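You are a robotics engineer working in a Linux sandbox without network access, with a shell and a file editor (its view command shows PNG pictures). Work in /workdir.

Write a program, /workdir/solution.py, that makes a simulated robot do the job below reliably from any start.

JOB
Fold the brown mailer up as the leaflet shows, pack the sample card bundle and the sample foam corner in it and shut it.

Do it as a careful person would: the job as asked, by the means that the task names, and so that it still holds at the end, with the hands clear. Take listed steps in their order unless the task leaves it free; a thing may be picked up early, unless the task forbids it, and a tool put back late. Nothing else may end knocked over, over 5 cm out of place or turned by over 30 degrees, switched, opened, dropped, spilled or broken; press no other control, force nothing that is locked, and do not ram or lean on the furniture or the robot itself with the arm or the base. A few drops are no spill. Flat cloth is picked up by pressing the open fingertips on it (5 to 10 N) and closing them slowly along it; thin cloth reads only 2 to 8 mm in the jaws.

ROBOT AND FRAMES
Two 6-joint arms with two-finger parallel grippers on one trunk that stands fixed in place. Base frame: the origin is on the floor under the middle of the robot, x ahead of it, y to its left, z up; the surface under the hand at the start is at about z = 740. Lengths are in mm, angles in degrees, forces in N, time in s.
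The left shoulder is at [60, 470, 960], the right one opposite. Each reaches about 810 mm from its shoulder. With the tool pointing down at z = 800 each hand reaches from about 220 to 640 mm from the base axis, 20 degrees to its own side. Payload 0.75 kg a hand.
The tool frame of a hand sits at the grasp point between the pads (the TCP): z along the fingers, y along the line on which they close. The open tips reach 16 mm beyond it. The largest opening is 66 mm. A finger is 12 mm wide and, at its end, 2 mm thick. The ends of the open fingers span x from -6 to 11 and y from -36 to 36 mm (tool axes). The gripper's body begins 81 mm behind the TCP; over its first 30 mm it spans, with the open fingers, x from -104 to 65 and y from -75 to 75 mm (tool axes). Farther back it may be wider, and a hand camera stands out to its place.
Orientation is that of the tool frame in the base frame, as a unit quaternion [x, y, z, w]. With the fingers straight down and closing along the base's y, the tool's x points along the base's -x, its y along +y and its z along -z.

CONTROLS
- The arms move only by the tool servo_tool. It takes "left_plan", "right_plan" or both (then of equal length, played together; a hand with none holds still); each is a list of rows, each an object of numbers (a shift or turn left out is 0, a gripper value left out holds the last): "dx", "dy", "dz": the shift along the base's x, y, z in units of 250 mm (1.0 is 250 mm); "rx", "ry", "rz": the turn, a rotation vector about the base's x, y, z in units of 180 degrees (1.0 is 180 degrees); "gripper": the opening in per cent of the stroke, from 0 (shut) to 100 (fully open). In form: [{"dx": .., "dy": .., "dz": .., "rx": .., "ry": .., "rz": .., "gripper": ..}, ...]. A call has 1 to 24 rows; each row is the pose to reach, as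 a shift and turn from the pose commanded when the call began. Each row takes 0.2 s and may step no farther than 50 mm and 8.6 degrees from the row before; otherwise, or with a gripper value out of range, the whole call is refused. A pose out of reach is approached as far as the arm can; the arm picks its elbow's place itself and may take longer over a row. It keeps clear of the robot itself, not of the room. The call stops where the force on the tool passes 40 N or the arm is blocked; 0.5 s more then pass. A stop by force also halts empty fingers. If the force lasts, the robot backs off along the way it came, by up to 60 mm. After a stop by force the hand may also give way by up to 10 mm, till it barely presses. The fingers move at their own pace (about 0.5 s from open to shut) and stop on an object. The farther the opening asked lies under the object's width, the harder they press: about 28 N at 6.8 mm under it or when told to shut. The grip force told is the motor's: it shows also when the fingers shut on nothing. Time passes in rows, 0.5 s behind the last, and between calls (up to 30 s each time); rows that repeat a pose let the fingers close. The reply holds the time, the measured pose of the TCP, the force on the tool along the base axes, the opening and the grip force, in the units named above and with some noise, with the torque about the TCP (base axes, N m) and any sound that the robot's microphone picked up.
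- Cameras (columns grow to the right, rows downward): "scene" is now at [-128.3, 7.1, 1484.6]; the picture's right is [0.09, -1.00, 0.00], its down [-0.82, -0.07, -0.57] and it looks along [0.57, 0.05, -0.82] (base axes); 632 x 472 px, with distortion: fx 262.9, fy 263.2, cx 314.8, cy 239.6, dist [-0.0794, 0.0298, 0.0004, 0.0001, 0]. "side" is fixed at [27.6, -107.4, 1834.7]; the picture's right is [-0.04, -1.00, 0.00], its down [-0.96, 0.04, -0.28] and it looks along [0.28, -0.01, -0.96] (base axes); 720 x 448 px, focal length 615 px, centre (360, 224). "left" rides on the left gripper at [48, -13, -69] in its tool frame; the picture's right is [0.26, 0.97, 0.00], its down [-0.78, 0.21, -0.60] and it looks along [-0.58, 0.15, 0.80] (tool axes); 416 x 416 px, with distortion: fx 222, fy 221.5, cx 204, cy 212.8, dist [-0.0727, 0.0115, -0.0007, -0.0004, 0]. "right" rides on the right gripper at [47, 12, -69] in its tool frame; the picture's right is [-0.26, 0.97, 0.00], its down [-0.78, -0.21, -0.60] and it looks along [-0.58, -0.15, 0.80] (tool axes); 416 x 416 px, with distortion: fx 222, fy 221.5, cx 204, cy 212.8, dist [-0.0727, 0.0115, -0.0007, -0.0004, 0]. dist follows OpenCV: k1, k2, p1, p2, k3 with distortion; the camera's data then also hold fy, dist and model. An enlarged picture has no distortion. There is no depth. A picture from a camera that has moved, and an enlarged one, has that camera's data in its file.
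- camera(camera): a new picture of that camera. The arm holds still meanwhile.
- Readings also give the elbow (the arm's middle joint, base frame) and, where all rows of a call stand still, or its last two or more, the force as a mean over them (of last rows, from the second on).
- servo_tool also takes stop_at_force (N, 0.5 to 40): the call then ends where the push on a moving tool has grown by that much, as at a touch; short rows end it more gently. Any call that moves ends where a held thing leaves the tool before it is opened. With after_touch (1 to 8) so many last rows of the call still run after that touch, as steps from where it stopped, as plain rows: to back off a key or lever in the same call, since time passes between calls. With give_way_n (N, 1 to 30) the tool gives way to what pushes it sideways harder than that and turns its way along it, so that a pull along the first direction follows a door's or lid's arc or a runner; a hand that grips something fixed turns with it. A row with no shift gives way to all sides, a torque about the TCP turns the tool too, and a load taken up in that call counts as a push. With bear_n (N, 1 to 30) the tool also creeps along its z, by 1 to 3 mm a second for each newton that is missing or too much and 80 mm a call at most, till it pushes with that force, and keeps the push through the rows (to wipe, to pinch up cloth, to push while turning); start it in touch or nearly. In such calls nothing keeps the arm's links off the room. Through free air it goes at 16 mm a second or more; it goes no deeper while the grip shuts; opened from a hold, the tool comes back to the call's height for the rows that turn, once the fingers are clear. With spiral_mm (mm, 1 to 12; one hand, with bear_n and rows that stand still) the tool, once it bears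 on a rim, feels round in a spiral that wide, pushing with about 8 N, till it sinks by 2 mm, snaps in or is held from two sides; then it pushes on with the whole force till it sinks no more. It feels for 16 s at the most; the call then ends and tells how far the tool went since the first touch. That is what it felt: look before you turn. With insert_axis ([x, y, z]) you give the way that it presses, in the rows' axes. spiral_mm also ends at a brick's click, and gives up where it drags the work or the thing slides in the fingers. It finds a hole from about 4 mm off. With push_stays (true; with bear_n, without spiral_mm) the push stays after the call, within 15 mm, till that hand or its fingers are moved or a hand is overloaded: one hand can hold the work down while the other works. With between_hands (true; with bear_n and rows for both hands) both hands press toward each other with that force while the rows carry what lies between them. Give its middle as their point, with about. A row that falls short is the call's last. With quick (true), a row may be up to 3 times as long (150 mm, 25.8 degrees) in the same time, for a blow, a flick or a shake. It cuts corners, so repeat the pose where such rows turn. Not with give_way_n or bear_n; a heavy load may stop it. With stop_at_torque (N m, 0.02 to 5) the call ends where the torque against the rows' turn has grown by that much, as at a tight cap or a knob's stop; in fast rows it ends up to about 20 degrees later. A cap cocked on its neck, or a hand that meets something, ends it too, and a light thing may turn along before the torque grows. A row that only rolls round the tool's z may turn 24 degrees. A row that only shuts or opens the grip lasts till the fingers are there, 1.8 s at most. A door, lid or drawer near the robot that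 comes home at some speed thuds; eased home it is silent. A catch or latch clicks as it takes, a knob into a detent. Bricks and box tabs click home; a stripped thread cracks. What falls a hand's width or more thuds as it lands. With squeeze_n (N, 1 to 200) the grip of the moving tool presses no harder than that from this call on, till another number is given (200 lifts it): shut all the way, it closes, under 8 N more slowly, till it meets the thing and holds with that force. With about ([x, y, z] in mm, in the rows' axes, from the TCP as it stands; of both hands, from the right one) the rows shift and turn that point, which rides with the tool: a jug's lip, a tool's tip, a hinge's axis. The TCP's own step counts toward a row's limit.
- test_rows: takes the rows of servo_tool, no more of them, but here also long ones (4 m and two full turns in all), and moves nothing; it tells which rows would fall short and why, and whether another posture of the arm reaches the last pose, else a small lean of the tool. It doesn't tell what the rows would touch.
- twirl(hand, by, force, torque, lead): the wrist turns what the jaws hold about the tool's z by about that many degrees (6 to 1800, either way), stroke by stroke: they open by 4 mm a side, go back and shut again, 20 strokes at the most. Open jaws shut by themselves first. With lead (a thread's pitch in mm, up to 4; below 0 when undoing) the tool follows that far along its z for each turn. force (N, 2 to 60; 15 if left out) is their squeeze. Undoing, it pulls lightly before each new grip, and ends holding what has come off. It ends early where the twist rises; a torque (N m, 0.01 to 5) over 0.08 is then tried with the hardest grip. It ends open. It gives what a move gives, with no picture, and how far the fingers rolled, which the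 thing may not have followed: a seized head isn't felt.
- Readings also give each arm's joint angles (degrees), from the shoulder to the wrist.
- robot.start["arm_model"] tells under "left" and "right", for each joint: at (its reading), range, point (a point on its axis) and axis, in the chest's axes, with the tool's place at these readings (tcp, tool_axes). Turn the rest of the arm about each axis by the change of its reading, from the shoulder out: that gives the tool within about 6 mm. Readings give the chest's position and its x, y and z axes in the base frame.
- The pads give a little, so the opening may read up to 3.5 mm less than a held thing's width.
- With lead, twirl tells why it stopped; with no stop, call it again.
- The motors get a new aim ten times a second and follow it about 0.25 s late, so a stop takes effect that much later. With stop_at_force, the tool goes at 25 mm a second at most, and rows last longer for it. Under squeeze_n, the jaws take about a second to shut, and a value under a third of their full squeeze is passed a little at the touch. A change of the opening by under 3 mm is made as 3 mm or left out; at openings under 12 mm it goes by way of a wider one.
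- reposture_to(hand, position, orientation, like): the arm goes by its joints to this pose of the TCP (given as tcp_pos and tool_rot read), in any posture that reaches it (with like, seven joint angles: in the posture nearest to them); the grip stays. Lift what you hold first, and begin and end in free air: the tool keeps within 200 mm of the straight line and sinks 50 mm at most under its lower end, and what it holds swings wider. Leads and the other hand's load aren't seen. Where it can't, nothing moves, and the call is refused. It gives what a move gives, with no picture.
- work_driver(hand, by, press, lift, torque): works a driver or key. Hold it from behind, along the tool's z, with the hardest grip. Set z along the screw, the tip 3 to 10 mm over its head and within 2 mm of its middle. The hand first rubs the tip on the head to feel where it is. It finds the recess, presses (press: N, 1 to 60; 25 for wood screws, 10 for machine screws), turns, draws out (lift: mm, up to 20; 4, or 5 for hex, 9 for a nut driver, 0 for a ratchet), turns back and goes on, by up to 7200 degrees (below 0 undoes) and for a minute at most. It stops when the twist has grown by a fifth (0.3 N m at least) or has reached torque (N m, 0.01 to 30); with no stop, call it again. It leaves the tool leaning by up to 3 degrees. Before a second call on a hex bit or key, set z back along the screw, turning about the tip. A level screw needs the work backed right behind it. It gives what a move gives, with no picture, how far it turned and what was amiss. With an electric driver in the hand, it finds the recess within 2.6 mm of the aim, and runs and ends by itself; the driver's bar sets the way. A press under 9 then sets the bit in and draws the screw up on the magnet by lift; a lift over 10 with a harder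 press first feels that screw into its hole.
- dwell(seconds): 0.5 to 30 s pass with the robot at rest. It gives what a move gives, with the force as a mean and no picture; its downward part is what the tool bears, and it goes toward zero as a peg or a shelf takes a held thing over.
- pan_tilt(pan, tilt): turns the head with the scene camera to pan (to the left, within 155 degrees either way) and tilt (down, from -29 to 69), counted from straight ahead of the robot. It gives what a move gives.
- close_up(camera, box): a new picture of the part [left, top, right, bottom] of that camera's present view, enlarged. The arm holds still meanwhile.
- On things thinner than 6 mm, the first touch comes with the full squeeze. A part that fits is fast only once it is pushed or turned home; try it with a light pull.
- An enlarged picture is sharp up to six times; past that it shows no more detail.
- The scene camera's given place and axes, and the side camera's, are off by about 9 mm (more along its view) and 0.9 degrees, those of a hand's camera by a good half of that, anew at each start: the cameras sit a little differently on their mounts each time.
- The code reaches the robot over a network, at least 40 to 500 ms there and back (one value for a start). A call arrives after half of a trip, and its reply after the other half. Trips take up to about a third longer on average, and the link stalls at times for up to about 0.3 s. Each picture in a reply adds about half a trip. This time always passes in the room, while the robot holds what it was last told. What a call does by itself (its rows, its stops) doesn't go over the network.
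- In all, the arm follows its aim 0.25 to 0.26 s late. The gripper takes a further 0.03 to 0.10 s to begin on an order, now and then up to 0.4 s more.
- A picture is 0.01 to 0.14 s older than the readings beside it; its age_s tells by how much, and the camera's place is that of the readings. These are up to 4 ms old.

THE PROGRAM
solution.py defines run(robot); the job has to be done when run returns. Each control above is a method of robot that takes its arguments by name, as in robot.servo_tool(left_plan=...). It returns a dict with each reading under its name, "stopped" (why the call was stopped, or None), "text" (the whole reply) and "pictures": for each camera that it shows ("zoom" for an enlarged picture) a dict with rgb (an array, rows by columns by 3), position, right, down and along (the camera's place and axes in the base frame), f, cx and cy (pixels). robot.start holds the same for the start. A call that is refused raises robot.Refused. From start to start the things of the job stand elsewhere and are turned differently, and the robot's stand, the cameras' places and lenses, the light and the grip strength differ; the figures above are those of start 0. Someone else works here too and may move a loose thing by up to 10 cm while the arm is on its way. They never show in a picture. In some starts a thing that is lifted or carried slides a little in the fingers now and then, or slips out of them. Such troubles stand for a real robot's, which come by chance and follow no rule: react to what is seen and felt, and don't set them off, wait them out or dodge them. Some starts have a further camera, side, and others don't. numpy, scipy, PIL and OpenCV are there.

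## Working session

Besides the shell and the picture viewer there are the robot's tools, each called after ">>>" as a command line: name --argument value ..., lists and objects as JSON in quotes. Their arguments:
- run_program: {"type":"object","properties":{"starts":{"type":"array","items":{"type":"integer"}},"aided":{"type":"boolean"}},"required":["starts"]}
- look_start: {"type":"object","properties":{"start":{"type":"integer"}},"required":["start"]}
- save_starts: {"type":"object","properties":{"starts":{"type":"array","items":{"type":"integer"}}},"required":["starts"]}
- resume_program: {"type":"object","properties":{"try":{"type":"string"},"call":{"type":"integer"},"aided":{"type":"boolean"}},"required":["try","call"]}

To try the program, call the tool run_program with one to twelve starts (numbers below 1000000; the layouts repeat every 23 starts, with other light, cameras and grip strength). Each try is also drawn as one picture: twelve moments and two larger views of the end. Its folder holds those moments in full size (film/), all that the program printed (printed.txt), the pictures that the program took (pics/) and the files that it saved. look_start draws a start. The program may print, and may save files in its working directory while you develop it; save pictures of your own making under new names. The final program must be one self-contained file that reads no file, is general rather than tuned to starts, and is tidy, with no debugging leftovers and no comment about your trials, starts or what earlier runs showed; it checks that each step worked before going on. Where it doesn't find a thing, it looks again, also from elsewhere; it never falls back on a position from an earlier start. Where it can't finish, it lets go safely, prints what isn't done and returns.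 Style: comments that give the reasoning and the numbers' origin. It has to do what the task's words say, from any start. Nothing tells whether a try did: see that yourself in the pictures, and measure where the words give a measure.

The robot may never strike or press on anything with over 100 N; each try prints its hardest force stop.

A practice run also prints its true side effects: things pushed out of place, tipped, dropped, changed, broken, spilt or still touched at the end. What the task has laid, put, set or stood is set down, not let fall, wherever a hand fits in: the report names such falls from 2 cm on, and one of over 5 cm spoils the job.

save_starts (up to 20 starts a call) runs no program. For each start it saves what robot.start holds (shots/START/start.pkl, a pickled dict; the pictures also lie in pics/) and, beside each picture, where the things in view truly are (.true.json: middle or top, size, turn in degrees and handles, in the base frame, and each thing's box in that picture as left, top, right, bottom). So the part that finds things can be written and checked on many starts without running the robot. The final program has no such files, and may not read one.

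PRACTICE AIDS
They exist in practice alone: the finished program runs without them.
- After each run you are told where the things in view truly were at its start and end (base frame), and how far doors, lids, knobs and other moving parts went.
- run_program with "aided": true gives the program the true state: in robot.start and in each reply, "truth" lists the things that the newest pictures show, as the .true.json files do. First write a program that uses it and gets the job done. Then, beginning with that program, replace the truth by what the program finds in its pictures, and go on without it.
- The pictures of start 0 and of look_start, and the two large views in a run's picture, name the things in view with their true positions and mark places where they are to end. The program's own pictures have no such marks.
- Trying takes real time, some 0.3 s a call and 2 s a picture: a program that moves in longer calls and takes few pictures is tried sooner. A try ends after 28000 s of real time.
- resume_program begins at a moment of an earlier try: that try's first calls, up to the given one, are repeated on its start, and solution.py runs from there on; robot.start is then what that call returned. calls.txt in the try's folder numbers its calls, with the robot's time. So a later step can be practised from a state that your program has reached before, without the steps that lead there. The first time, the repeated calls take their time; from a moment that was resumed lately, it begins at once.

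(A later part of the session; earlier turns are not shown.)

```bash
cd /workdir; cat src/i_pack.py
```

```text
# ---------------------------------------------------------------- packing
class Grip:
    """A way to take a thing and lay it in the box: the spot gripped, in the thing's own frame, and where it goes."""

    def __init__(self, spot, place, turn):
        self.spot, self.place, self.turn = np.array([*spot, 0.0]), place, turn

    def axes(self, lean):
        """In the box the fingers close along X, and the hand leans forward to keep its camera off the lid."""
        return yawed(-self.turn) @ aim([0, lean, -1], [0, 1, 0])


LEAN = 0.28                          # tangent of that lean
# For each thing: its hand, the width gripped, the squeeze (foam dents from 7 N on) and the two grips that fit the box,
# whose floor is 168 by 110 mm. The foam corner is taken by one of its legs.
PACKING = {'card bundle': ('left', 52, 14, [Grip((0, 0), (-24, 0), 0), Grip((0, 0), (-24, 0), 180)]),
           'foam corner': ('right', 24, 7, [Grip((-23, 10), (36, -7), 0), Grip((10, -23), (36, 6), -90)])}
SURE = 0.66                          # a picture of the thing matches better than this; anything else matches worse
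LIKELY = 0.55                        # enough close by, where the fingers hide a part and nothing else is in question


class Packer(Folder):
    """Finds the card bundle and the foam corner, moves them out of the way and lays them in the box."""

    def glances(self, name):
        """The best match for a thing in one look after another.

        First the scene camera looks over the whole table and then closely at the best match, a second time with the
        arms standing aside. After that the hands' cameras look down on each part of the table in turn.
        """
        for _ in range(2):
            view = self.close_up(np.array([[x, y, 0] for x in (220, 700) for y in (-520, 520)]))
            near = find_thing(view, name, np.array([450, 0, 0]), (230, 540)).middle
            view = self.close_up(near + [[x, y, 0] for x in (-90, 90) for y in (-90, 90)])
            yield find_thing(view, name, near, (21, 21))
            self.swing(**{hand: Way(REST[hand] + [-40, -130 * SIDE[hand], 60], DOWN) for hand in HANDS})
        self.rest(*HANDS)
        for hand in (PACKING[name][0], OTHER[PACKING[name][0]]):
            for y in -SIDE[hand] * np.array([200, 420]):
                self.swing(**{hand: Way([300, y, 290], DOWN, OPEN)})      # over the upright lid's 235 mm
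                view = self.hand_view(hand)
                self.rest(hand)
                yield find_thing(view, name, np.array([430, y, 0]), (200, 240))

    def find(self, name):
        return next((thing for thing in self.glances(name) if thing.match > SURE), None)

    @staticmethod
    def grip_way(thing, grip, lean, lift, opening=None, push=(0, 0, 0)):
        """With no lift, the finger ends are 4 mm over the table, so they just clear the box's floor too."""
        R = yawed(thing.yaw) @ grip.axes(lean)
        return Way(thing.world(grip.spot) + (4 + lift) * UP - R @ TIP, R, opening, push)

    def approach(self, thing, grip, lean):
        """The hand comes down over the thing's middle, from where no finger hides it from the camera."""
        above = Grip((0, 0), grip.place, grip.turn)
        return [self.grip_way(thing, above, lean, lift, OPEN) for lift in (130, 60)]

    def haul(self, thing, goal, grip, lean):
        """The easiest way from one place of a thing to another, 14 mm over the table: its margin and its poses.

        The thing may be turned either way round, and evenly or mostly toward the end.
        """
        hand, shift, options = PACKING[thing.name][0], goal.middle - thing.middle, []
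        short, first = wrap(goal.yaw - thing.yaw), self.approach(thing, grip, lean)
        for turn, delay in itertools.product((short, short - 360 * np.sign(short)), (1, 2.5)):
            count = int(max(abs(turn) / 8, np.linalg.norm(shift) / 30, 2))
            places = [Thing(thing.name, *(thing.middle + part * shift)[:2], thing.yaw + turn * part ** delay)
                      for part in np.linspace(0, 1, count + 1)]
            ways = [self.grip_way(place, grip, lean, 14) for place in places]
            margin = self.comfort(hand, first + [self.grip_way(thing, grip, lean, 0)] + ways)
            options.append((margin - abs(turn) / 60 - delay / 2, ways))
        return max(options, key=lambda option: option[0])

    def holds(self, name):
        """Whether the jaws' opening fits the thing; foam may be squashed to less than half."""
        hand, width = PACKING[name][:2]
        return 0.4 * width < self.arm[hand].width < width + 5

    def pick(self, thing, grip, lean):
        """Grips a thing on the table after a last look from the hand; False if it has gone or is not in the jaws."""
        hand, width, squeeze, _ = PACKING[thing.name]
        high, low = self.approach(thing, grip, lean)
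        self.swing(**{hand: high})
        self.go(hand, low)
        seen = find_thing(self.hand_view(hand), thing.name, thing.middle, (30, 30), looks=hues)
        turn = wrap(seen.yaw - thing.yaw, 180 if thing.name == 'card bundle' else 360)
        self.say('pick', thing.name, seen.middle - thing.middle, turn, seen.match)
        if seen.match < LIKELY or np.linalg.norm(seen.middle - thing.middle) > 20 or abs(turn) > 15:
            return False
        thing.middle, thing.yaw = seen.middle, thing.yaw + turn
        self.go(hand, self.grip_way(thing, grip, lean, 40))
        self.settle(hand, self.grip_way(thing, grip, lean, 22, min(OPEN, width + 22)), 1.2)
        self.touch(hand, self.grip_way(thing, grip, lean, 0))
        self.touch(hand, self.grip_way(thing, grip, lean, 0, 0), squeeze_n=squeeze)
        self.say('gripped', self.arm[hand].width, self.where(hand))
        return self.holds(thing.name)

    def carry(self, name, ways, step=25):
        """Takes a thing along; False if it has left the jaws or has met something. A little sliding does no harm."""
        hand = PACKING[name][0]
        for _ in range(3):
            arrived = self.go(hand, *ways, step=step, free=False, carrying=True)
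            if arrived or not self.holds(name) or 'left the tool' not in self.stopped:
                return arrived and self.holds(name)
            ways = ways[np.argmin([np.linalg.norm(way.p - self.arm[hand].pose()[0]) for way in ways]):]
        return False

    def set_down(self, thing, grip, lean, opening):
        """Lowers what the hand holds onto the table or the box's floor and opens; False if it did not get there."""
        hand = PACKING[thing.name][0]
        self.carry(thing.name, [self.grip_way(thing, grip, lean, 2, push=-2 * UP)], 9)
        self.say('down', self.arm[hand].width, self.where(hand))
        if self.where(hand)[2] > THICK + 2:          # it stands on something
            return False
        self.shift(hand, 0 * UP, opening, free=False)
        self.shift(hand, 25 * UP, free=False, step=9, squeeze_n=200)
        return True

    def bring(self, thing, goal, grip, lean):
        """Carries a thing low over the table, where a slip is no fall, and lays it down; True if it got there."""
        return (self.pick(thing, grip, lean) and self.carry(thing.name, self.haul(thing, goal, grip, lean)[1])
                and self.set_down(goal, grip, lean, OPEN))

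    def lift_off(self, hand):
        """Straight up from whatever the hand did, sideways out from before the lid, and to rest."""
        if self.where(hand)[2] < 100:
            self.shift(hand, 3 * UP, OPEN, free=False, squeeze_n=200)
            self.shift(hand, (115 - self.where(hand)[2]) * UP, free=False, step=20)
        if self.mailer.boxed and abs(self.where(hand)[0]) < 200 and self.where(hand)[1] < HALF_Y:
            self.shift(hand, [0, min(-50 - self.where(hand)[1], 0), 10])
            self.shift(hand, [SIDE[hand] * 240 - self.where(hand)[0], 0, 0])
        self.rest(hand)

    def free_spots(self, thing, keep_off):
        """The nearest few spots on the thing's side of the table that are clear of some points and of the leaflet."""
        s = -SIDE[PACKING[thing.name][0]]
        spots = np.array([(x, s * y, 0) for x in range(290, 600, 40) for y in range(200, 520, 40)], float)
        # The thing reaches 52 mm from its middle; the rest of each gap is room for the hand.
        room = np.array([min(np.linalg.norm((keep_off - spot)[:, :2], axis=1).min() - 105,
                             self.room.off_leaflet(spot) - 120, depth_in(self.room.table, spot)[0] - 65, 0)
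                         for spot in spots])
        handy = np.array([380, s * 400, 0])          # before its arm's shoulder
        cost = np.linalg.norm(spots - thing.middle, axis=1) + np.linalg.norm(spots - handy, axis=1) - 10 * room
        return spots[np.argsort(cost)[:4], :2]

    def slide(self, thing, goal):
        """Draws a thing 80 mm toward a place with the fingertips on its top; that needs no particular turn of the hand."""
        hand, _, _, grips = PACKING[thing.name]
        start = thing.world(grips[0].spot) + THICK * UP
        end = start + 80 * unit(goal.middle - thing.middle)
        # The hand leans by 31 degrees, to any side; the last number of each stop is the push in N.
        stops = (start + 70 * UP, 0), (start + 10 * UP, 0), (start, 6), (end, 6), (end + 70 * UP, 0)
        turns = [aim(yawed(side) @ [0.6, 0, -1], yawed(camera) @ [1, 0, 0])
                 for side in range(0, 360, 45) for camera in range(0, 360, 60)]
        ways = max(([Way(point - R @ TIP, R, 0, -force * UP) for point, force in stops] for R in turns),
                   key=lambda ways: self.comfort(hand, ways))
        self.say('slide', thing.name, self.comfort(hand, ways))
        if self.comfort(hand, ways) < -8:
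            raise Failed(f'the {thing.name} is out of reach')
        self.swing(**{hand: ways[0]})
        self.go(hand, ways[1])
        self.press(hand, ways[2])
        self.touch(hand, ways[3], step=9)
        self.let_go(hand)

    def park(self, thing, keep_off):
        """Lays a thing on the handiest free spot, turned so that it is easy to take again; False if it lies so now."""
        hand, _, _, grips = PACKING[thing.name]
        # On the open table the hand may also be turned by half a turn and lean either way.
        turned = [Grip(grip.spot[:2], grip.place, grip.turn + 180) for grip in grips]
        # For the next grip the hand's camera will point forward and outward, 60 degrees from where it does in the box.
        goals = [Thing(thing.name, *spot, grip.turn - 90 - 60 * SIDE[hand])
                 for spot in self.free_spots(thing, keep_off) for grip in grips]
        options = []
        for lean, goal, grip in itertools.product((LEAN, 0.6, -0.3), goals, grips + turned):
            options.append((self.haul(thing, goal, grip, lean)[0], goal, grip, lean))
            if options[-1][0] > 8:
                break
        margin, goal, grip, lean = max(options, key=lambda option: option[0])
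        self.say('park', thing.name, margin, goal.middle, lean)
        if np.linalg.norm(goal.middle - thing.middle) < 15 and abs(wrap(goal.yaw - thing.yaw)) < 15:
            return False
        if margin > -5:
            self.bring(thing, goal, grip, lean)
        else:
            self.slide(thing, goal)
        self.lift_off(hand)
        return True

    def put_aside(self, name, keep_off):
        """Moves a thing if it lies within 40 mm of where the mailer will be; on a crowded table less must do."""
        for gap in (40, 8, 8, 8, 8, 8):
            thing = self.find(name)
            if thing is None:
                raise Failed(f'the {name} was not found')
            clear = np.linalg.norm((keep_off[:, None] - thing.corners())[..., :2], axis=2).min() > gap
            if clear or not self.park(thing, keep_off):
                return
        raise Failed(f'the {name} could not be put out of the way')

    def in_box(self, name, place, turn):
        """A thing as it would lie at a place given in the mailer's frame."""
        return Thing(name, *self.mailer.world([*place, 0])[:2], self.mailer.yaw + turn)

    def load(self, thing, station):
        """One attempt to lay a thing in the box, which belongs at the station; True if it was let go there."""
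        name = thing.name
        hand, width, _, grips = PACKING[name]
        # With the grip 205 mm from the box's middle, the hand's body stays clear of the wall and of the lid's wing.
        stops = [(self.in_box(name, ([SIDE[hand] * 205, 0, 0] - yawed(grip.turn) @ grip.spot)[:2], grip.turn), grip)
                 for grip in grips]
        margin, beside, grip = max(((self.haul(thing, *stop, LEAN)[0], *stop) for stop in stops),
                                   key=lambda option: option[0])
        self.say('load', name, margin)
        crowded = np.abs(self.mailer.local(thing.corners())[:, 0]).min() < HALF_X + 35
        if crowded:                                  # no finger fits between the two, so the box is slid off it
            box = self.mailer
            self.drag(Mailer(box.x, box.y + 60 * np.sign(box.y - thing.middle[1]), box.yaw))
        busy = station.world([[x, y, 0] for x in (-230, 0, 230) for y in (-60, 60)])
        if (crowded or margin < -5) and self.park(thing, busy):
            return False
        # A thing may slide in the jaws on its way, so it is gripped afresh beside the box before it goes over the wall.
        if self.bring(thing, beside, grip, LEAN) and self.pick(beside, grip, LEAN):
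            self.look()
            goal = self.in_box(name, grip.place, grip.turn)
            # At this height it clears the wall's 65 mm even if it hangs by its upper edge.
            high = [self.grip_way(place, grip, LEAN, 84) for place in (beside, goal)]
            if self.carry(name, high):
                self.note('over')
                if self.set_down(goal, grip, LEAN, width + 7):
                    self.shift(hand, 75 * UP, step=20)
                    return True
            if self.holds(name):                     # something is in the way: back to the table, so that nothing falls
                self.shift(hand, max(90 - self.where(hand)[2], 0) * UP, free=False)
                if self.carry(name, high[:1]):
                    self.set_down(beside, grip, LEAN, OPEN)
        self.lift_off(hand)
        return False

    def inspect(self, name):
        """Looks for a thing in the box with its hand's camera, coming from the front to stay off the lid."""
        hand = PACKING[name][0]
        s, R = SIDE[hand], aim([0, LEAN, -1], [0, 1, 0])
        if abs(self.where(hand)[0]) > 100:
            self.swing(**{hand: self.way([s * 230, -50, 115], R, OPEN)})
            self.go(hand, self.way([s * 20, -50, 115], R))
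        self.go(hand, self.way([s * 20, -12, 105], R, OPEN))
        thing = find_thing(self.hand_view(hand), name, self.mailer.world([0, 0, 0]), (66, 66),
                           top=THICK + BOARD, ground=CARD, looks=hues)
        self.say('inspected', self.mailer.local(thing.middle), wrap(thing.yaw - self.mailer.yaw), thing.match)
        return thing

    def is_inside(self, thing):
        """The walls' inner faces are 84 and 55 mm from the middle; the picture may be 7 mm off."""
        return thing.match > LIKELY and (np.abs(self.mailer.local(thing.corners())[:, :2]) < [92, 62]).all()

    def pack(self, name, station):
        """Gets a thing into the box, which belongs at the station, and returns it as seen there from the hand."""
        for _ in range(7):
            self.look()
            self.place(station, 25)
            thing = self.find(name)
            if thing and not self.is_inside(thing) and not self.load(thing, station):
                continue
            thing = self.inspect(name)
            if self.is_inside(thing):
                return thing
            self.lift_off(PACKING[name][0])
        raise Failed(f'the {name} is not in the box')

    def push_left(self, thing, end, limit):
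        """Pushes a thing in the box with the shut fingertips up to X = end, until its middle is seen left of limit."""
        def at(x, z):
            return self.way([x, np.clip(Y, -8, 3), z], aim([0, LEAN, -1], [0, 1, 0]), 0)

        hand = PACKING[thing.name][0]
        for _ in range(3):
            # The fingers come down beside the bundle, or between the foam's legs.
            spot = thing.world([8, 8, 0]) if hand == 'right' else thing.middle + self.mailer.axes @ [42, 0, 0]
            X, Y, _ = self.mailer.local(spot)
            self.go(hand, at(X, 100), at(X, 30))
            self.touch(hand, at(X, 9), at(end, 9))
            self.note('pushed')
            self.touch(hand, at(end + 8, 12))
            self.go(hand, at(end + 8, 110))
            thing = self.inspect(thing.name)
            if not self.is_inside(thing) or self.mailer.local(thing.middle)[0] < limit:
                return
```

```bash
cd /workdir; cat src/j_job.py; cat dev/mk.sh; ls dev
```

```text
# ---------------------------------------------------------------- the job
def swept(stations):
    """Points of the flat blank's outline as it is slid through some places."""
    corners = np.vstack([panel['outline'] for panel in PANELS.values()]) @ np.eye(2, 3)
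    return np.vstack([a.toward(b, part).world(corners)
                      for a, b in zip(stations, stations[1:]) for part in np.linspace(0.15, 1, 7)])


class Job(Packer):
    """The steps of the job, each with its check and its repeats."""

    def __init__(self, robot):
        super().__init__(robot)
        self.for_back = self.for_front = self.for_ears = self.for_box = None      # where the mailer is worked on

    def work_place(self, x, y, yaw, footholds):
        """The place nearest to x, y at which the fingertips find the table under the given spots of the mailer."""
        def cost(place):
            short = 6 - depth_in(self.room.table, place.world([(*spot, 0) for spot in footholds])).min()
            return 20 * max(short, 0) + 2 * abs(place.x - x) + abs(place.y - y)

        return min((Mailer(x + dx, y + dy, yaw) for dx in range(0, 31, 10) for dy in range(-100, 1, 10)), key=cost)

    def route(self, goal):
        """Places to slide the blank through so that its lid passes the leaflet."""
        start = self.mailer
        routes = [[goal]] + [[Mailer(start.x, y, yaw), goal]
                             for y in (goal.y, goal.y + 45) for yaw in (start.yaw, goal.yaw)]
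        return max(routes, key=lambda route: min(self.room.off_leaflet(swept([start] + route)), 10) - 2 * len(route))

    def clear(self):
        """Takes both hands off the mailer and to rest."""
        for hand in HANDS:
            if self.arm[hand].push.any():
                self.let_go(hand)
        self.rest(*HANDS)

    def attempt(self, act, place=None):
        """Does a step with the mailer in its place, anew if it was moved meanwhile, and takes the hands away.

        One stop may be the joints' friction; at the second the step is broken off. Returns whether it was carried out.
        """
        for _ in range(4):
            trouble, done, self.patience = None, False, 1
            try:
                if place:
                    self.place(place)
                done = act() is not False
            except (Moved, Blocked) as reason:
                trouble = reason
            self.patience = np.inf
            if trouble:
                self.say('TROUBLE', trouble)
                self.retreat()
            self.clear()
            if not isinstance(trouble, Moved):
                return done
            self.look()
        raise trouble

    def crease(self, name, least, expected, place, act, tries=4):
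        """Works a crease, with the mailer in its place, until it is seen to stay folded by at least so much."""
        while self.mailer.folds[name] < least:
            if tries == 0:
                raise Failed(f'the {name} panel does not stay folded')
            tries -= 1
            self.look(expected if self.attempt(act, place) else {}, [name])

    def loosen(self, name, least, most, hand, place, crease, outward, camera, span):
        """Lifts a flat panel toward most degrees, again and again, until it stays far enough up for a finger."""
        def act():
            tilt = min(54, most - max(self.mailer.folds[name], 0))      # keeps the hand's body 20 mm up
            self.first_lift(hand, self.grip_at(crease, outward, camera), span, tilt)

        self.crease(name, least, {name: least + 5}, place, act, 6)

    def make_space(self):
        """Chooses the work places and takes the two things out of the mailer's way to them.

        At these places both arms reach the parts in hand with the gripper clear of the robot's deck. For the back wall
        the mailer is turned so that the left arm gets behind the lid; later its front wall faces the robot.
        """
        self.for_back = self.work_place(338, 112, -65, [(60, -120), (-150, 178)])
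        self.for_front = self.work_place(395, 10, -90, [(-232, -26), (232, -26), (-125, -95), (125, -95)])
        self.for_box = self.work_place(345, self.for_front.y, -90, [(-235, 0), (235, 0)])
        self.for_ears = Mailer(self.for_box.x - 7, self.for_box.y, -94)
        lying = swept([self.mailer] + self.route(self.for_back))
        later = swept([self.for_back, self.for_front, self.for_box])
        for name in PACKING:
            self.put_aside(name, np.vstack([lying, later[later[:, 0] < 540]]))      # by then the lid is raised
        self.look()
        for place in self.route(self.for_back)[:-1]:
            self.place(place, 25)

    def raise_back_wall(self):
        def act():
            self.hold('right', (75, -41), aim([-0.75, 0, -1], [0, -1, 0]))
            if self.mailer.folds['back'] < 16:
                self.hook_lid()
            self.fold_back()

        # The front wall's first lift needs the room that the lid will take.
        self.loosen('front', 22, 68, 'left', self.for_back, (60, -HALF_Y), (0, -1), [-1, 0, 0], 63)
        self.loosen('left wing', 10, 45, 'left', self.for_back, (-82, 178), (-1, 0), [0, 1, 0], 56)
        # The lid's weight keeps the wall leaning until the side walls catch its ears.
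        self.crease('back', 44, {'back': 58}, self.for_back, act)

    def raise_front_wall(self):
        def act():
            self.hold('right', (76, 20), aim([-0.75, 0.05, -1], [1, 0, 0]), 19)
            if self.mailer.folds['front'] > 42 or self.raise_front('left'):
                self.overfold_front('left')

        # The first lifts of the inner walls need the room that the ears will take.
        for hand, s in SIDE.items():
            self.loosen(f'{hand} inner', 14, 60, hand, self.for_front, (s * 163.1, -26), (s, 0), [0, -1, 0], 63)
        # Leaning out by over 18 degrees, the wall would hold its ears too high for the side walls to roll over.
        expected = {'front': 84, 'left front ear': -30, 'right front ear': -30}
        self.crease('front', 72, expected, self.for_front, act)

    def fold_ear(self, hand, wall, spot, R):
        """Folds one ear while the other hand pins the base at a spot."""
        place, fold = (self.for_front, self.fold_front_ear) if wall == 'front' else (self.for_ears, self.fold_back_ear)

        def act():
            self.hold(OTHER[hand], spot, R)
            fold(hand)

        ear = f'{hand} {wall} ear'
        self.crease(ear, 68, {ear: 86}, place, act)

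    def fold_ears(self):
        """The pinning hand keeps as far from the working one as the ears already folded allow."""
        from_left = aim([0.75, 0, -1], [-0.87, -0.5, 0])
        self.fold_ear('left', 'front', (66, 5), aim([-0.7, 0, -1], [1, 0, 0]))
        self.fold_ear('right', 'front', (-75, 30), from_left)
        self.fold_ear('right', 'back', (-75, 30), from_left)
        self.fold_ear('left', 'back', (20, 0), aim([-0.2, 0, -1], [-1, 0, 0]))

    def lock_side(self, hand, roll):
        """Rolls a side wall in and seats its tabs, until it is seen to stay upright with the hands off."""
        outer, top, inner = (f'{hand} {part}' for part in ('outer', 'top', 'inner'))
        upright = dict.fromkeys((outer, top, inner, 'front', 'back', f'{hand} front ear', f'{hand} back ear'), 90)

        def act():
            # Under a wall that has sprung back there is no room for a finger to slide the mailer by.
            self.place(self.for_front, 12 if self.mailer.folds[top] < 20 else 40)
            roll()
            self.seat_side(hand)
            self.shift(hand, 0 * UP, OPEN)
            self.shift(hand, [0, -20, 90])

        for _ in range(5):
            # A wall that is not locked springs back, its top strip creased or not, and so does the back wall.
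            back = min(self.mailer.folds['back'] + 8, 90)
            sprung = [{outer: 50, top: 39, inner: 71, 'back': back}, {outer: 50, top: 2, inner: 64, 'back': back}]
            self.attempt(act)
            if self.look_among([upright, {}] + sprung, [f'{hand} wing']) is upright:
                # The tabs have caught; a push on the middle of the wall takes them right home.
                self.attempt(lambda: self.hold_wall(hand, -10, 24))
                self.look(upright)
                return
            self.look({}, [outer, 'back'])
        raise Failed(f'the {hand} wall is not locked')

    def lock_right_side(self):
        def lift():
            self.hold('left', (-12, 0), aim([0.22, 0, -1], [1, -0.2, 0]), 22)
            self.raise_side('right')

        def roll():
            # The back ear only goes into the wall if the back wall is held upright.
            self.clamp_ear('left')
            self.roll_side('right')
            self.shift('left', 0 * UP, 30)
            self.shift('left', [0, -25, 110])

        self.crease('right outer', 20, {'right outer': 34}, self.for_front, lift)
        self.look({}, ['back'])
        self.lock_side('right', roll)

    def lock_left_side(self):
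        def roll():
            self.hold('right', (46, 2), aim([-0.22, 0.28, -1], [0, 1, 0]), 24)
            if self.mailer.folds['left outer'] < 12:
                # The wing, which was bent to lift the lid by, would now be in the wall's way.
                if self.mailer.folds['left wing'] > 6:
                    self.turn_wing('left', -14, 0)
                self.raise_side('left')
                self.mailer = self.mailer.but({'left outer': 32})
            self.roll_side('left')
            # Up between the walls and out past the lid.
            self.shift('right', [4, 0, 14], step=6, free=False)
            self.shift('right', [25, -15, 75])
            self.shift('right', [60, -40, 20])

        self.lock_side('left', roll)

    def pack_both(self):
        """The two things are 123 mm wide together and must end between the wings' lower edges, at X = -68 and 74.

        The open fingers cannot put the bundle that far left, nor the foam right against it, so each is pushed there.
        """
        self.place(self.for_box)
        for name, end, limit in (('card bundle', -9.5, -30), ('foam corner', 16, 32)):
            self.push_left(self.pack(name, self.for_box), end, limit)
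            self.lift_off(PACKING[name][0])

    def survey_lid(self, expected):
        """Measures the lid, its flap and its wings by their silhouettes; returns the scene camera's view.

        From the front a leaning lid looks like a folded flap, so the right hand's camera adds a view from the side.
        A wing that is folded far enough shows in neither, and keeps its expected angle unless it is seen to stand out.
        """
        front = self.look(expected)
        self.swing(right=self.way([265, -10, 300], aim([-0.15, 0, -1], [1, 0, 0]), OPEN))
        side = self.hand_view('right')
        side = View(side.data, white_balance(side)).at(side.position, side.axes)
        self.rest('right')
        self.mailer = fit_lid([front, side], self.mailer)
        self.say('lid', *[self.mailer.folds[name] for name in carried('lid')])
        return front

    def crease_lid(self):
        """Does whatever is still to do until the lid stands upright with its wings and its flap folded in."""
        def upright():
            self.hold_edge('left', -10, 18)
            self.open_lid('right')

        def wing(hand):
            self.hold_wall(OTHER[hand], -20, 20)
            # Turned to 110 degrees, a wing springs back to 58, where the pinch can take it up.
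            if self.mailer.folds[f'{hand} wing'] < 48 and not self.turn_wing(hand, 110, 58):
                return False
            pinched = self.pinch_wing(hand)
            if pinched and hand == 'left':           # the pinch steadies the lid for its flap
                self.touch('left', Way(*self.arm['left'].pose(), 0, -7 * UP))
                self.let_go('right')
                self.fold_flap('right')
                self.rest('right')
            self.release_wing(hand)
            return pinched

        for _ in range(8):
            folds = self.mailer.folds
            # A wing short of a right angle would come down on the side wall instead of inside it.
            if folds['lid'] > 20:
                act, expected = upright, {}
            elif folds['right wing'] < 85:
                act, expected = functools.partial(wing, 'right'), {'right wing': 95}
            elif folds['left wing'] < 85 or folds['flap'] < 48:
                act, expected = functools.partial(wing, 'left'), {'left wing': 102}
            else:
                return
            self.survey_lid(expected if self.attempt(act, self.for_box) else {})
        raise Failed('the wings and the flap do not stay folded')

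    def fold_wings(self):
        self.survey_lid({'left wing': 0, 'right wing': 0})
        self.crease_lid()

    def is_flush(self, view):
        """Shut, the top is one evenly lit plane right up to the front wall.

        The flap of a lid that is 6 mm ajar shows as a strip half as bright as the top.
        """
        top = [[(X, Y, 66) for X in range(-70, 71, 2)] for Y in range(-51, 47, 2)]
        # A high percentile of each row passes over the print.
        rows = np.percentile(sample(view.bright, view.project(self.mailer.world(top))), 80, axis=1)
        self.say('flush?', rows.min() / rows.max())
        return rows.min() > 0.8 * rows.max()

    def shut(self):
        """Shuts the lid until it is seen to stay flush, with flap and wings inside, after the hands have left."""
        def tuck():
            self.hold_edge('left', -10, 18)
            self.shut_lid('right')

        tucked = False
        for _ in range(5):
            if tucked:                               # the flap is inside, so a push on the lid is all that is missing
                self.attempt(lambda: self.hold('right', (10, -30, 66), aim([-0.2, 0, -1], [1, 0, 0]), 22))
            else:
                self.crease_lid()
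                self.attempt(tuck, self.for_box)
            view = self.survey_lid({'flap': 90})
            folds = self.mailer.folds
            tucked = folds['lid'] > 66 and min(folds[name] for name in carried('lid')[1:]) > 70
            if tucked and folds['lid'] > 84 and self.is_flush(view):
                return
        raise Failed('the lid is not shut')

    def steps(self):
        return [('cal', 'finding the mailer', self.prepare),
                ('space', 'making room', self.make_space),
                ('back', 'raising the back wall', self.raise_back_wall),
                ('front', 'raising the front wall', self.raise_front_wall),
                ('ears', 'folding the ears in', self.fold_ears),
                ('right', 'locking the right wall', self.lock_right_side),
                ('left', 'locking the left wall', self.lock_left_side),
                ('packed', 'packing the card bundle and the foam corner', self.pack_both),
                ('wings', 'folding the wings and the flap in', self.fold_wings),
                ('shut', 'shutting the lid', self.shut)]

    def back_off(self):
        """Lets go by undoing the last moves, which also puts back what a hand carries, and takes the hands away."""
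        self.patience = np.inf
        with contextlib.suppress(Failed, self.robot.Refused):
            self.retreat()
            self.clear()


def run(robot):
    job = Job(robot)
    steps = job.steps()
    for number, (_, _, step) in enumerate(steps):
        try:
            step()
        except Exception as reason:                  # whatever went wrong, the hands must not stay on the work
            job.back_off()
            print(f'Stopped: {reason}. Not done:', ', '.join(title for _, title, _ in steps[number:]) + '.')
            return
    print('The mailer is folded, packed and shut.')
#!/bin/bash
# mk.sh "args of go"
printf "import sys; sys.path.insert(0,'/workdir/dev')\nfrom go import *\ndef run(robot): go(robot,$1)\n" > /workdir/solution.py
__pycache__
an1.py
astdiff.py
base.py
build.py
coll.py
crop.py
ctl.py
devjob.py
dry.py
ds.py
ed.py
go.py
h1.py
h2.py
h3.py
h4.py
h5.py
h6.py
h7.py
haultest.py
hs.py
kin.py
lagchk.py
lay.py
lay2.py
lib.py
lint.py
ls.py
mc.py
mk.sh
mm.sh
mv.py
n.sh
old_h_fold_1.txt
ov.py
q.py
rect.py
s1.py
s2.py
s3.py
s4.py
s5.py
see.py
show.py
sim.py
t1.py
t10.py
t2.py
t20.py
t21.py
t22.py
t23.py
t24.py
t25.py
t26.py
t27.py
t3.py
t30.py
t31.py
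t32.py
t33.py
t34.py
t35.py
t36.py
t4.py
t40.py
t41.py
t42.py
t43.py
t44.py
t45.py
t46.py
t47.py
t48.py
t5.py
t50.py
t51.py
t52.py
t6.py
t60.py
t61.py
t62.py
t63.py
t64.py
t65.py
t66.py
t67.py
t68.py
t69.py
t7.py
t70.py
t71.py
t72.py
t73.py
t74.py
t75.py
t76.py
t77.py
t8.py
t9.py
tf.py
tops.py
vis.py
x1.py
```

```bash
cd /workdir; cat src/g_hands.py src/f_cell.py
```

```text
# ---------------------------------------------------------------- simple moves
def finger(R, toward, opening):
    """The end of the finger that lies toward a direction, in the tool frame."""
    return TIP + [0, np.sign(R[:, 1] @ toward) * opening / 2, 0]


class Hands(Cell):
    """Moves that the steps of the job are made of; places are in the mailer's frame."""

    def way(self, point, R, opening=None, tip=TIP, push=(0, 0, 0)):
        """The Way that puts a point of the tool, by default the middle between the finger ends, at a place."""
        R = self.mailer.axes @ R
        return Way(self.mailer.world(point) - R @ tip, R, opening, self.mailer.axes @ push)

    def where(self, hand, tip=TIP):
        p, R = self.arm[hand].pose()
        return self.mailer.local(p + R @ tip)

    def comfort(self, hand, ways, mailers=None):
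        """The worst margin along some poses, up to 30; below zero they are awkward, and at -inf out of reach.

        It is in mm to the room and the mailer, and in degrees to a straight wrist, a straight or doubled-up elbow and
        the limits of the two rolling joints.
        """
        arm, worst = self.arm[hand], 30
        edges = [edge_points(m, self.overview.position)[0][::3] for m in mailers or [self.mailer]]
        q = arm.posture(ways[0].p, ways[0].R)
        for way, near in zip(ways, itertools.cycle(edges)):
            q = None if q is None else arm.solve(way.p, way.R, q)
            if q is None:
                return -np.inf
            angles = np.degrees(q)
            worst = min(worst, self.room.clearance(way) - 8, off_hand(way, near) - 14,
                        abs(angles[4]) - 8, angles[2] - 35, 152 - angles[2], 170 - np.abs(angles[[3, 5]]).max())
        return worst

    def go(self, hand, *ways, **options):
        return self.move({hand: ways}, **options)

    def touch(self, hand, *ways, step=6, turn=4, **options):
        """A move in contact, at 30 mm a second: the robot's stops take a quarter of a second to act."""
        return self.move({hand: ways}, step=step, turn=turn, free=False, **options)

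    def swing(self, **goals):
        """Takes hands through free air by their joints, never lower than the lower end of the way."""
        ways = {}
        for hand, goal in goals.items():
            arm = self.arm[hand]
            arm.trim = np.zeros(3)
            q = arm.posture(goal.p, goal.R)
            if q is None:
                raise Blocked(f'the {hand} arm does not reach {np.round(goal.p + TABLE)}')
            count = 1 + int(np.abs(q - arm.wanted).max() / np.radians(4.5))
            poses = [arm.pose(between_q) for between_q in np.linspace(arm.wanted, q, count + 1)]
            floor = min(poses[0][0][2], goal.p[2])
            ways[hand] = [Way([*p[:2], max(p[2], floor)], R, goal.opening) for p, R in poses[1:]]
        self.move(ways, step=48, turn=8.4)
        for hand, goal in goals.items():
            del self.arm[hand].trail[:-1]
            if not self.arm[hand].synced:
                self.reposture(hand, goal.p, goal.R)

    def shift(self, hand, by, opening=None, **options):
        """Ends any push and moves straight from where the hand is."""
        arm = self.arm[hand]
        p, R = arm.pose()
        arm.wanted, arm.trim = arm.q, np.zeros(3)
        return self.go(hand, Way(p + self.mailer.axes @ by, R, opening), **options)

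    def rest(self, *hands):
        """An upturned wrist has to pass through its singular place, which only the robot's own joint move can do."""
        upright = {hand: Way(REST[hand], DOWN) for hand in hands if self.arm[hand].q[4] > 0}
        if upright:
            self.swing(**upright)
        for hand in hands:
            if np.linalg.norm(self.arm[hand].pose()[0] - REST[hand]) > 8:
                self.reposture(hand, REST[hand], DOWN)

    def settle(self, hand, way, within=0.8):
        """Goes to a pose in free air and trims the aim until the fingertips stand over it."""
        arm = self.arm[hand]
        for attempt in range(4):
            self.go(hand, way, free=attempt == 0)
            p, R = arm.pose()
            miss = (way.p + way.R @ TIP - p - R @ TIP) * [1, 1, 0]
            if np.abs(miss).max() < within:
                break
            arm.trim = arm.trim + miss

    def follow(self, hand, *ways, step=9, give=20):
        """A slow move against a light load: what the soft arm lags behind is added to its aim, up to give mm."""
        arm = self.arm[hand]
        for way in ways:
            for _ in range(3):
                self.touch(hand, way, step=step, turn=6)
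                p, R = arm.pose()
                miss = way.p + way.R @ TIP - p - R @ TIP
                arm.trim = arm.trim + 0.7 * miss
                arm.trim *= give / max(give, np.linalg.norm(arm.trim))
                if np.linalg.norm(miss) < 3.5:
                    break

    def press(self, hand, way):
        """Comes down on a surface, lets the lagging arm catch up, and bears on it."""
        return self.touch(hand, *[Way(way.p, way.R, way.opening)] * 2, way, step=4)

    def hold(self, hand, point, R, force=20):
        """Pins the mailer to the table with the shut fingertips; 20 N hold it against the creases' few newtons."""
        point = np.array([*point, 2 * BOARD][:3])
        self.swing(**{hand: self.way(point - 50 * R[:, 2] + 75 * UP, R, 0)})
        self.go(hand, self.way(point + 12 * UP, R))
        self.press(hand, self.way(point, R, push=-force * UP))
        self.confirm()

    def confirm(self):
        """Someone may have moved the mailer while the hand was on its way; once it is pinned, it stays."""
        before = self.mailer
        view = self.close_up(before.world([[x, y, 0] for x in (-260, 260) for y in (-130, 300)]))
        found = search_mailer(view, before, range(-24, 25, 4), 120)
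        self.say('confirm', found.off(before)) if found.off(before) > 9 else 0
        if found.off(before) > 18:                   # two of the search's steps of 4 degrees
            self.mailer = found
            raise Moved('the mailer keeps being moved')

    def let_go(self, hand):
        """Lifts a hand that bears on the mailer, and draws it back along its fingers."""
        self.shift(hand, 12 * UP, step=6, free=False)
        back = -self.mailer.axes.T @ self.arm[hand].pose()[1][:, 2]
        self.shift(hand, 50 * back + 65 * UP)
# ---------------------------------------------------------------- the work cell
DOWN = aim([0, 0, -1], [-1, 0, 0])
# Before its own shoulder an arm is out of the scene camera's view of the mailer.
REST = {'left': np.array([300.0, 400, 210]), 'right': np.array([300.0, -400, 210])}
# Hand poses for calibrating: lean of the fingers forward and inward, turn about the vertical, distance of the camera.
# They move every joint widely; none leans straight away from the shoulder, where the wrist would be singular.
SURVEY = ((0.0, 0.0, -20, 290), (0.5, -0.2, -50, 230), (0.3, -0.3, -100, 250), (0.0, 0.0, -90, 210),
          (-0.25, 0.3, -70, 280), (-0.3, 0.6, 10, 270), (-0.4, 0.6, 60, 230), (0.1, 0.2, 100, 260),
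          (0.0, 0.2, 40, 220), (0.2, 0.1, -10, 240))


class Cell(Arms):
    """The arms together with the cameras and what is known of the mailer and the room."""

    def __init__(self, robot):
        super().__init__(robot)
        self.overview = View(robot.start['pictures']['scene'])
        self.scene_error, self.gains = np.zeros(6), (1, 1, 1)
        self.mailer = self.room = None

    def picture(self, camera, gains=(1, 1, 1)):
        return View(self.robot.camera(camera=camera)['pictures'][camera], gains)

    def scene(self):
        return self.picture('scene', self.gains).moved(self.scene_error)

    def hand_view(self, hand):
        """A picture of a hand's camera, with the camera where the calibration puts it."""
        (p, R), mount = self.arm[hand].pose(), self.arm[hand].mount
        return self.picture(hand).at(p + R @ mount.position, R @ mount.axes)

    def close_up(self, points):
        """An enlarged scene picture that holds the given points; it is sharp up to six times."""
        pixels = self.overview.moved(self.scene_error).project(points)
        size = self.overview.size
        half = np.minimum(size / 2, size * max(((np.ptp(pixels, axis=0) / 2 + 8) / size).max(), 1 / 12))
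        middle = np.clip((pixels.min(0) + pixels.max(0)) / 2, half, size - half)
        reply = self.robot.close_up(camera='scene', box=[int(v) for v in (*(middle - half), *(middle + half))])
        return View(reply['pictures']['zoom'], self.gains).moved(self.scene_error)

    def find_blank(self):
        """Searches the table before the robot for the flat blank; returns it and its picture if its outline fits."""
        guess = search_mailer(self.scene(), Mailer(350, 0, 0), range(0, 360, 4), 260)
        view = self.close_up(np.vstack(guess.outlines()))
        blank = fit_mailer(view, guess)
        _, _, count, share = fit_scene_camera(view, blank)
        return (blank, view) if count > 120 and share > 0.6 else (None, None)

    @staticmethod
    def survey_poses(hand, blank):
        """Hand poses from which the hand's camera looks at the blank."""
        s = -SIDE[hand]
        place, along = np.array([48, -13 * s, -69]), unit([-0.58, 0.15 * s, 0.8])     # the camera in the tool frame
        for forward, inward, yaw, distance in SURVEY:
            R = aim([forward, -s * inward, -1], yawed(s * yaw) @ [-1, 0, 0])
            p = [min(blank.x + 40, 390), blank.y + s * 50, 0] - R @ (place + distance * along)
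            # Stay above the deck's edge, short of the leaflet and within easy reach.
            yield np.array([np.clip(p[0], 250, 370), s * np.clip(s * p[1], -20, 400), max(p[2], 115)]), R

    def survey(self, hand, blank):
        """Pictures of the blank from many postures; each gives the true pose of the camera relative to the blank.

        Returns these fixes, the camera's given pose in the tool frame, the pixels of the finger ends and their opening.
        """
        arm, fixes, corners, mount = self.arm[hand], [], [], None
        for p, R in self.survey_poses(hand, blank):
            if arm.solve(p, R, arm.wanted) is None:
                continue
            self.move({hand: [Way(p, R, OPEN)]}, step=48, turn=8)
            view = self.picture(hand)
            p, R = arm.pose()
            mount = view.at((view.position - p) @ R, R.T @ view.axes)
            corners.append([find_finger_corner(view, mount.project(finger_corner(side, arm.width)), side)
                            for side in (-1, 1)])
            x, information, count, share = fit_outline(lambda x: (view.moved(x), blank), [20] * 3 + [0.06] * 3,
                                                       (35, 35, 30, 20, 12, 8, 5, 4))
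            if count > 60 and share > 0.6:
                # Play in the joints adds about 0.5 mm and 0.1 degrees to the fit's own uncertainty.
                doubt = np.linalg.inv(information) + np.diag([0.5] * 3 + [0.002] * 3) ** 2
                fixes.append((arm.q, view.moved(x), np.linalg.cholesky(np.linalg.inv(doubt)).T))
        self.move({hand: [Way(REST[hand], DOWN, OPEN)]}, step=48, turn=8)
        arm.trail = []
        return fixes, mount, np.median(corners, 0), arm.width

    def calibrate(self):
        """Finds the errors of both arms and of the scene camera, with the flat blank as the gauge.

        False if the blank is not seen well enough, or if it was moved meanwhile.
        """
        blank, view = self.find_blank()
        if blank is None:
            return False
        surveys = {hand: self.survey(hand, blank) for hand in HANDS}
        again = self.find_blank()[0]
        if again is None or not again.near(blank, 2, 1) or min(len(fixes) for fixes, *_ in surveys.values()) < 5:
            return False
        # How large the unknowns may be, the readings being off by some mm and 2 to 6 degrees: for each arm its joint
        # zeros, its foot and its camera's mount; then the blank's place, the table's height and the blank's turn.
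        sizes = np.r_[np.radians([1] * 3 + [2.5] * 3), [4] * 3, np.radians([0.3] * 3), [4] * 3, np.radians([0.35] * 3)]
        sizes = np.r_[sizes, sizes, 20, 20, 10, 0.03]

        def misses(x):
            out, pivot, Q = [x / sizes], blank.world([0, 0, 0]), spin([0, 0, x[39]])
            for hand, errors in zip(HANDS, (x[:18], x[18:36])):
                fixes, mount, corners, width = surveys[hand]
                mount = mount.moved(errors[12:])
                # The finger ends, seen to 0.8 pixels, tie the camera to the tool.
                out.append((mount.project([finger_corner(side, width) for side in (-1, 1)]) - corners).ravel() / 0.8)
                for q, seen, weight in fixes:
                    p, R = self.arm[hand].pose(q, errors)
                    shift = p + R @ mount.position - (pivot + x[36:39] + Q @ (seen.position - pivot))
                    out.append(weight @ np.r_[shift, turn_between(Q @ seen.axes, R @ mount.axes)])
            return np.concatenate(out)

        x = least_squares(misses, np.zeros(40), x_scale=sizes, loss='soft_l1', f_scale=2).x
        for hand, errors in zip(HANDS, (x[:18], x[18:36])):
            errors[8] -= x[38]                       # from here on the table top is at z = 0
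            self.arm[hand].errors, self.arm[hand].mount = errors, surveys[hand][1].moved(errors[12:])
        self.mailer = Mailer(blank.x + x[36], blank.y + x[37], blank.yaw + np.degrees(x[39]))
        self.scene_error = fit_scene_camera(view, self.mailer)[0]
        return True

    def prepare(self):
        """Finds the blank and calibrates on it; where that fails it looks again, then with the head turned."""
        for hand in HANDS:
            self.reposture(hand, REST[hand], DOWN)
        pan, tilt = self.robot.start['head pan, tilt']
        for turn in (0, 0, 12, -12):
            if turn:
                self.robot.pan_tilt(pan=pan + turn, tilt=tilt)
            self.overview = self.picture('scene')
            self.gains = white_balance(self.overview)
            if self.calibrate():
                self.room = Room(self.scene(), self.mailer)
                return
        raise Failed('the flat mailer was not found')

    def look(self, expected=None, measure=()):
        """Finds the mailer again, its creases being about as expected, measures those named and returns the view."""
        guess, before = self.mailer.but(expected), self.mailer.folds
        for _ in range(3):
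            margin = guess.world([[-130, -100, 0], [130, -100, 0]])
            view = self.close_up(np.vstack(self.mailer.outlines() + guess.outlines() + [margin]))
            found = search_mailer(view, guess, range(-44, 45, 4), 130)
            if found.near(guess, 20, 10):
                break
            # It has been moved, perhaps partly out of the close-up.
            guess = self.mailer = search_mailer(self.scene(), guess, range(-60, 61, 4), 170)
        tensor = contrast(view, view.scale(found))
        # Off the table the lid's creases give under its weight, so they are fitted along with the place.
        loose = {name: 5 for name in ('back', 'lid', 'flap') if guess.folds['back'] > 5}
        mailer = fit_mailer(view, found, loose, 6)
        for name in measure:
            # What hangs on the panel is either as expected or, if the step failed, as it was.
            bases, unchanged = [mailer], mailer.but({other: before[other] for other in carried(name)})
            if any(unchanged.folds[other] != mailer.folds[other] for other in carried(name)[1:]):
                bases.append(unchanged)
            angles = range(-50 if 'ear' in name else -4, 131, 4)      # only an ear can hang outward
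            mailer = max((base.but({name: float(angle)}) for base in bases for angle in angles),
                         key=lambda m: edge_support(view, tensor, m, name))
        self.mailer = fit_mailer(view, mailer, loose | dict.fromkeys(measure, 3), 4)
        return view

    def look_among(self, outcomes, measure):
        """Tries each outcome that a step may have had, keeps the one that fits the pictures best and returns it."""
        before, results = self.mailer, []
        for expected in outcomes:
            self.mailer = before
            view = self.look(expected, measure)
            results.append((self.room.misfit(view, self.mailer), self.mailer, expected))
        self.say('misfits', *[result[0] for result in results])
        _, self.mailer, expected = min(results, key=lambda result: result[0])
        return expected
```

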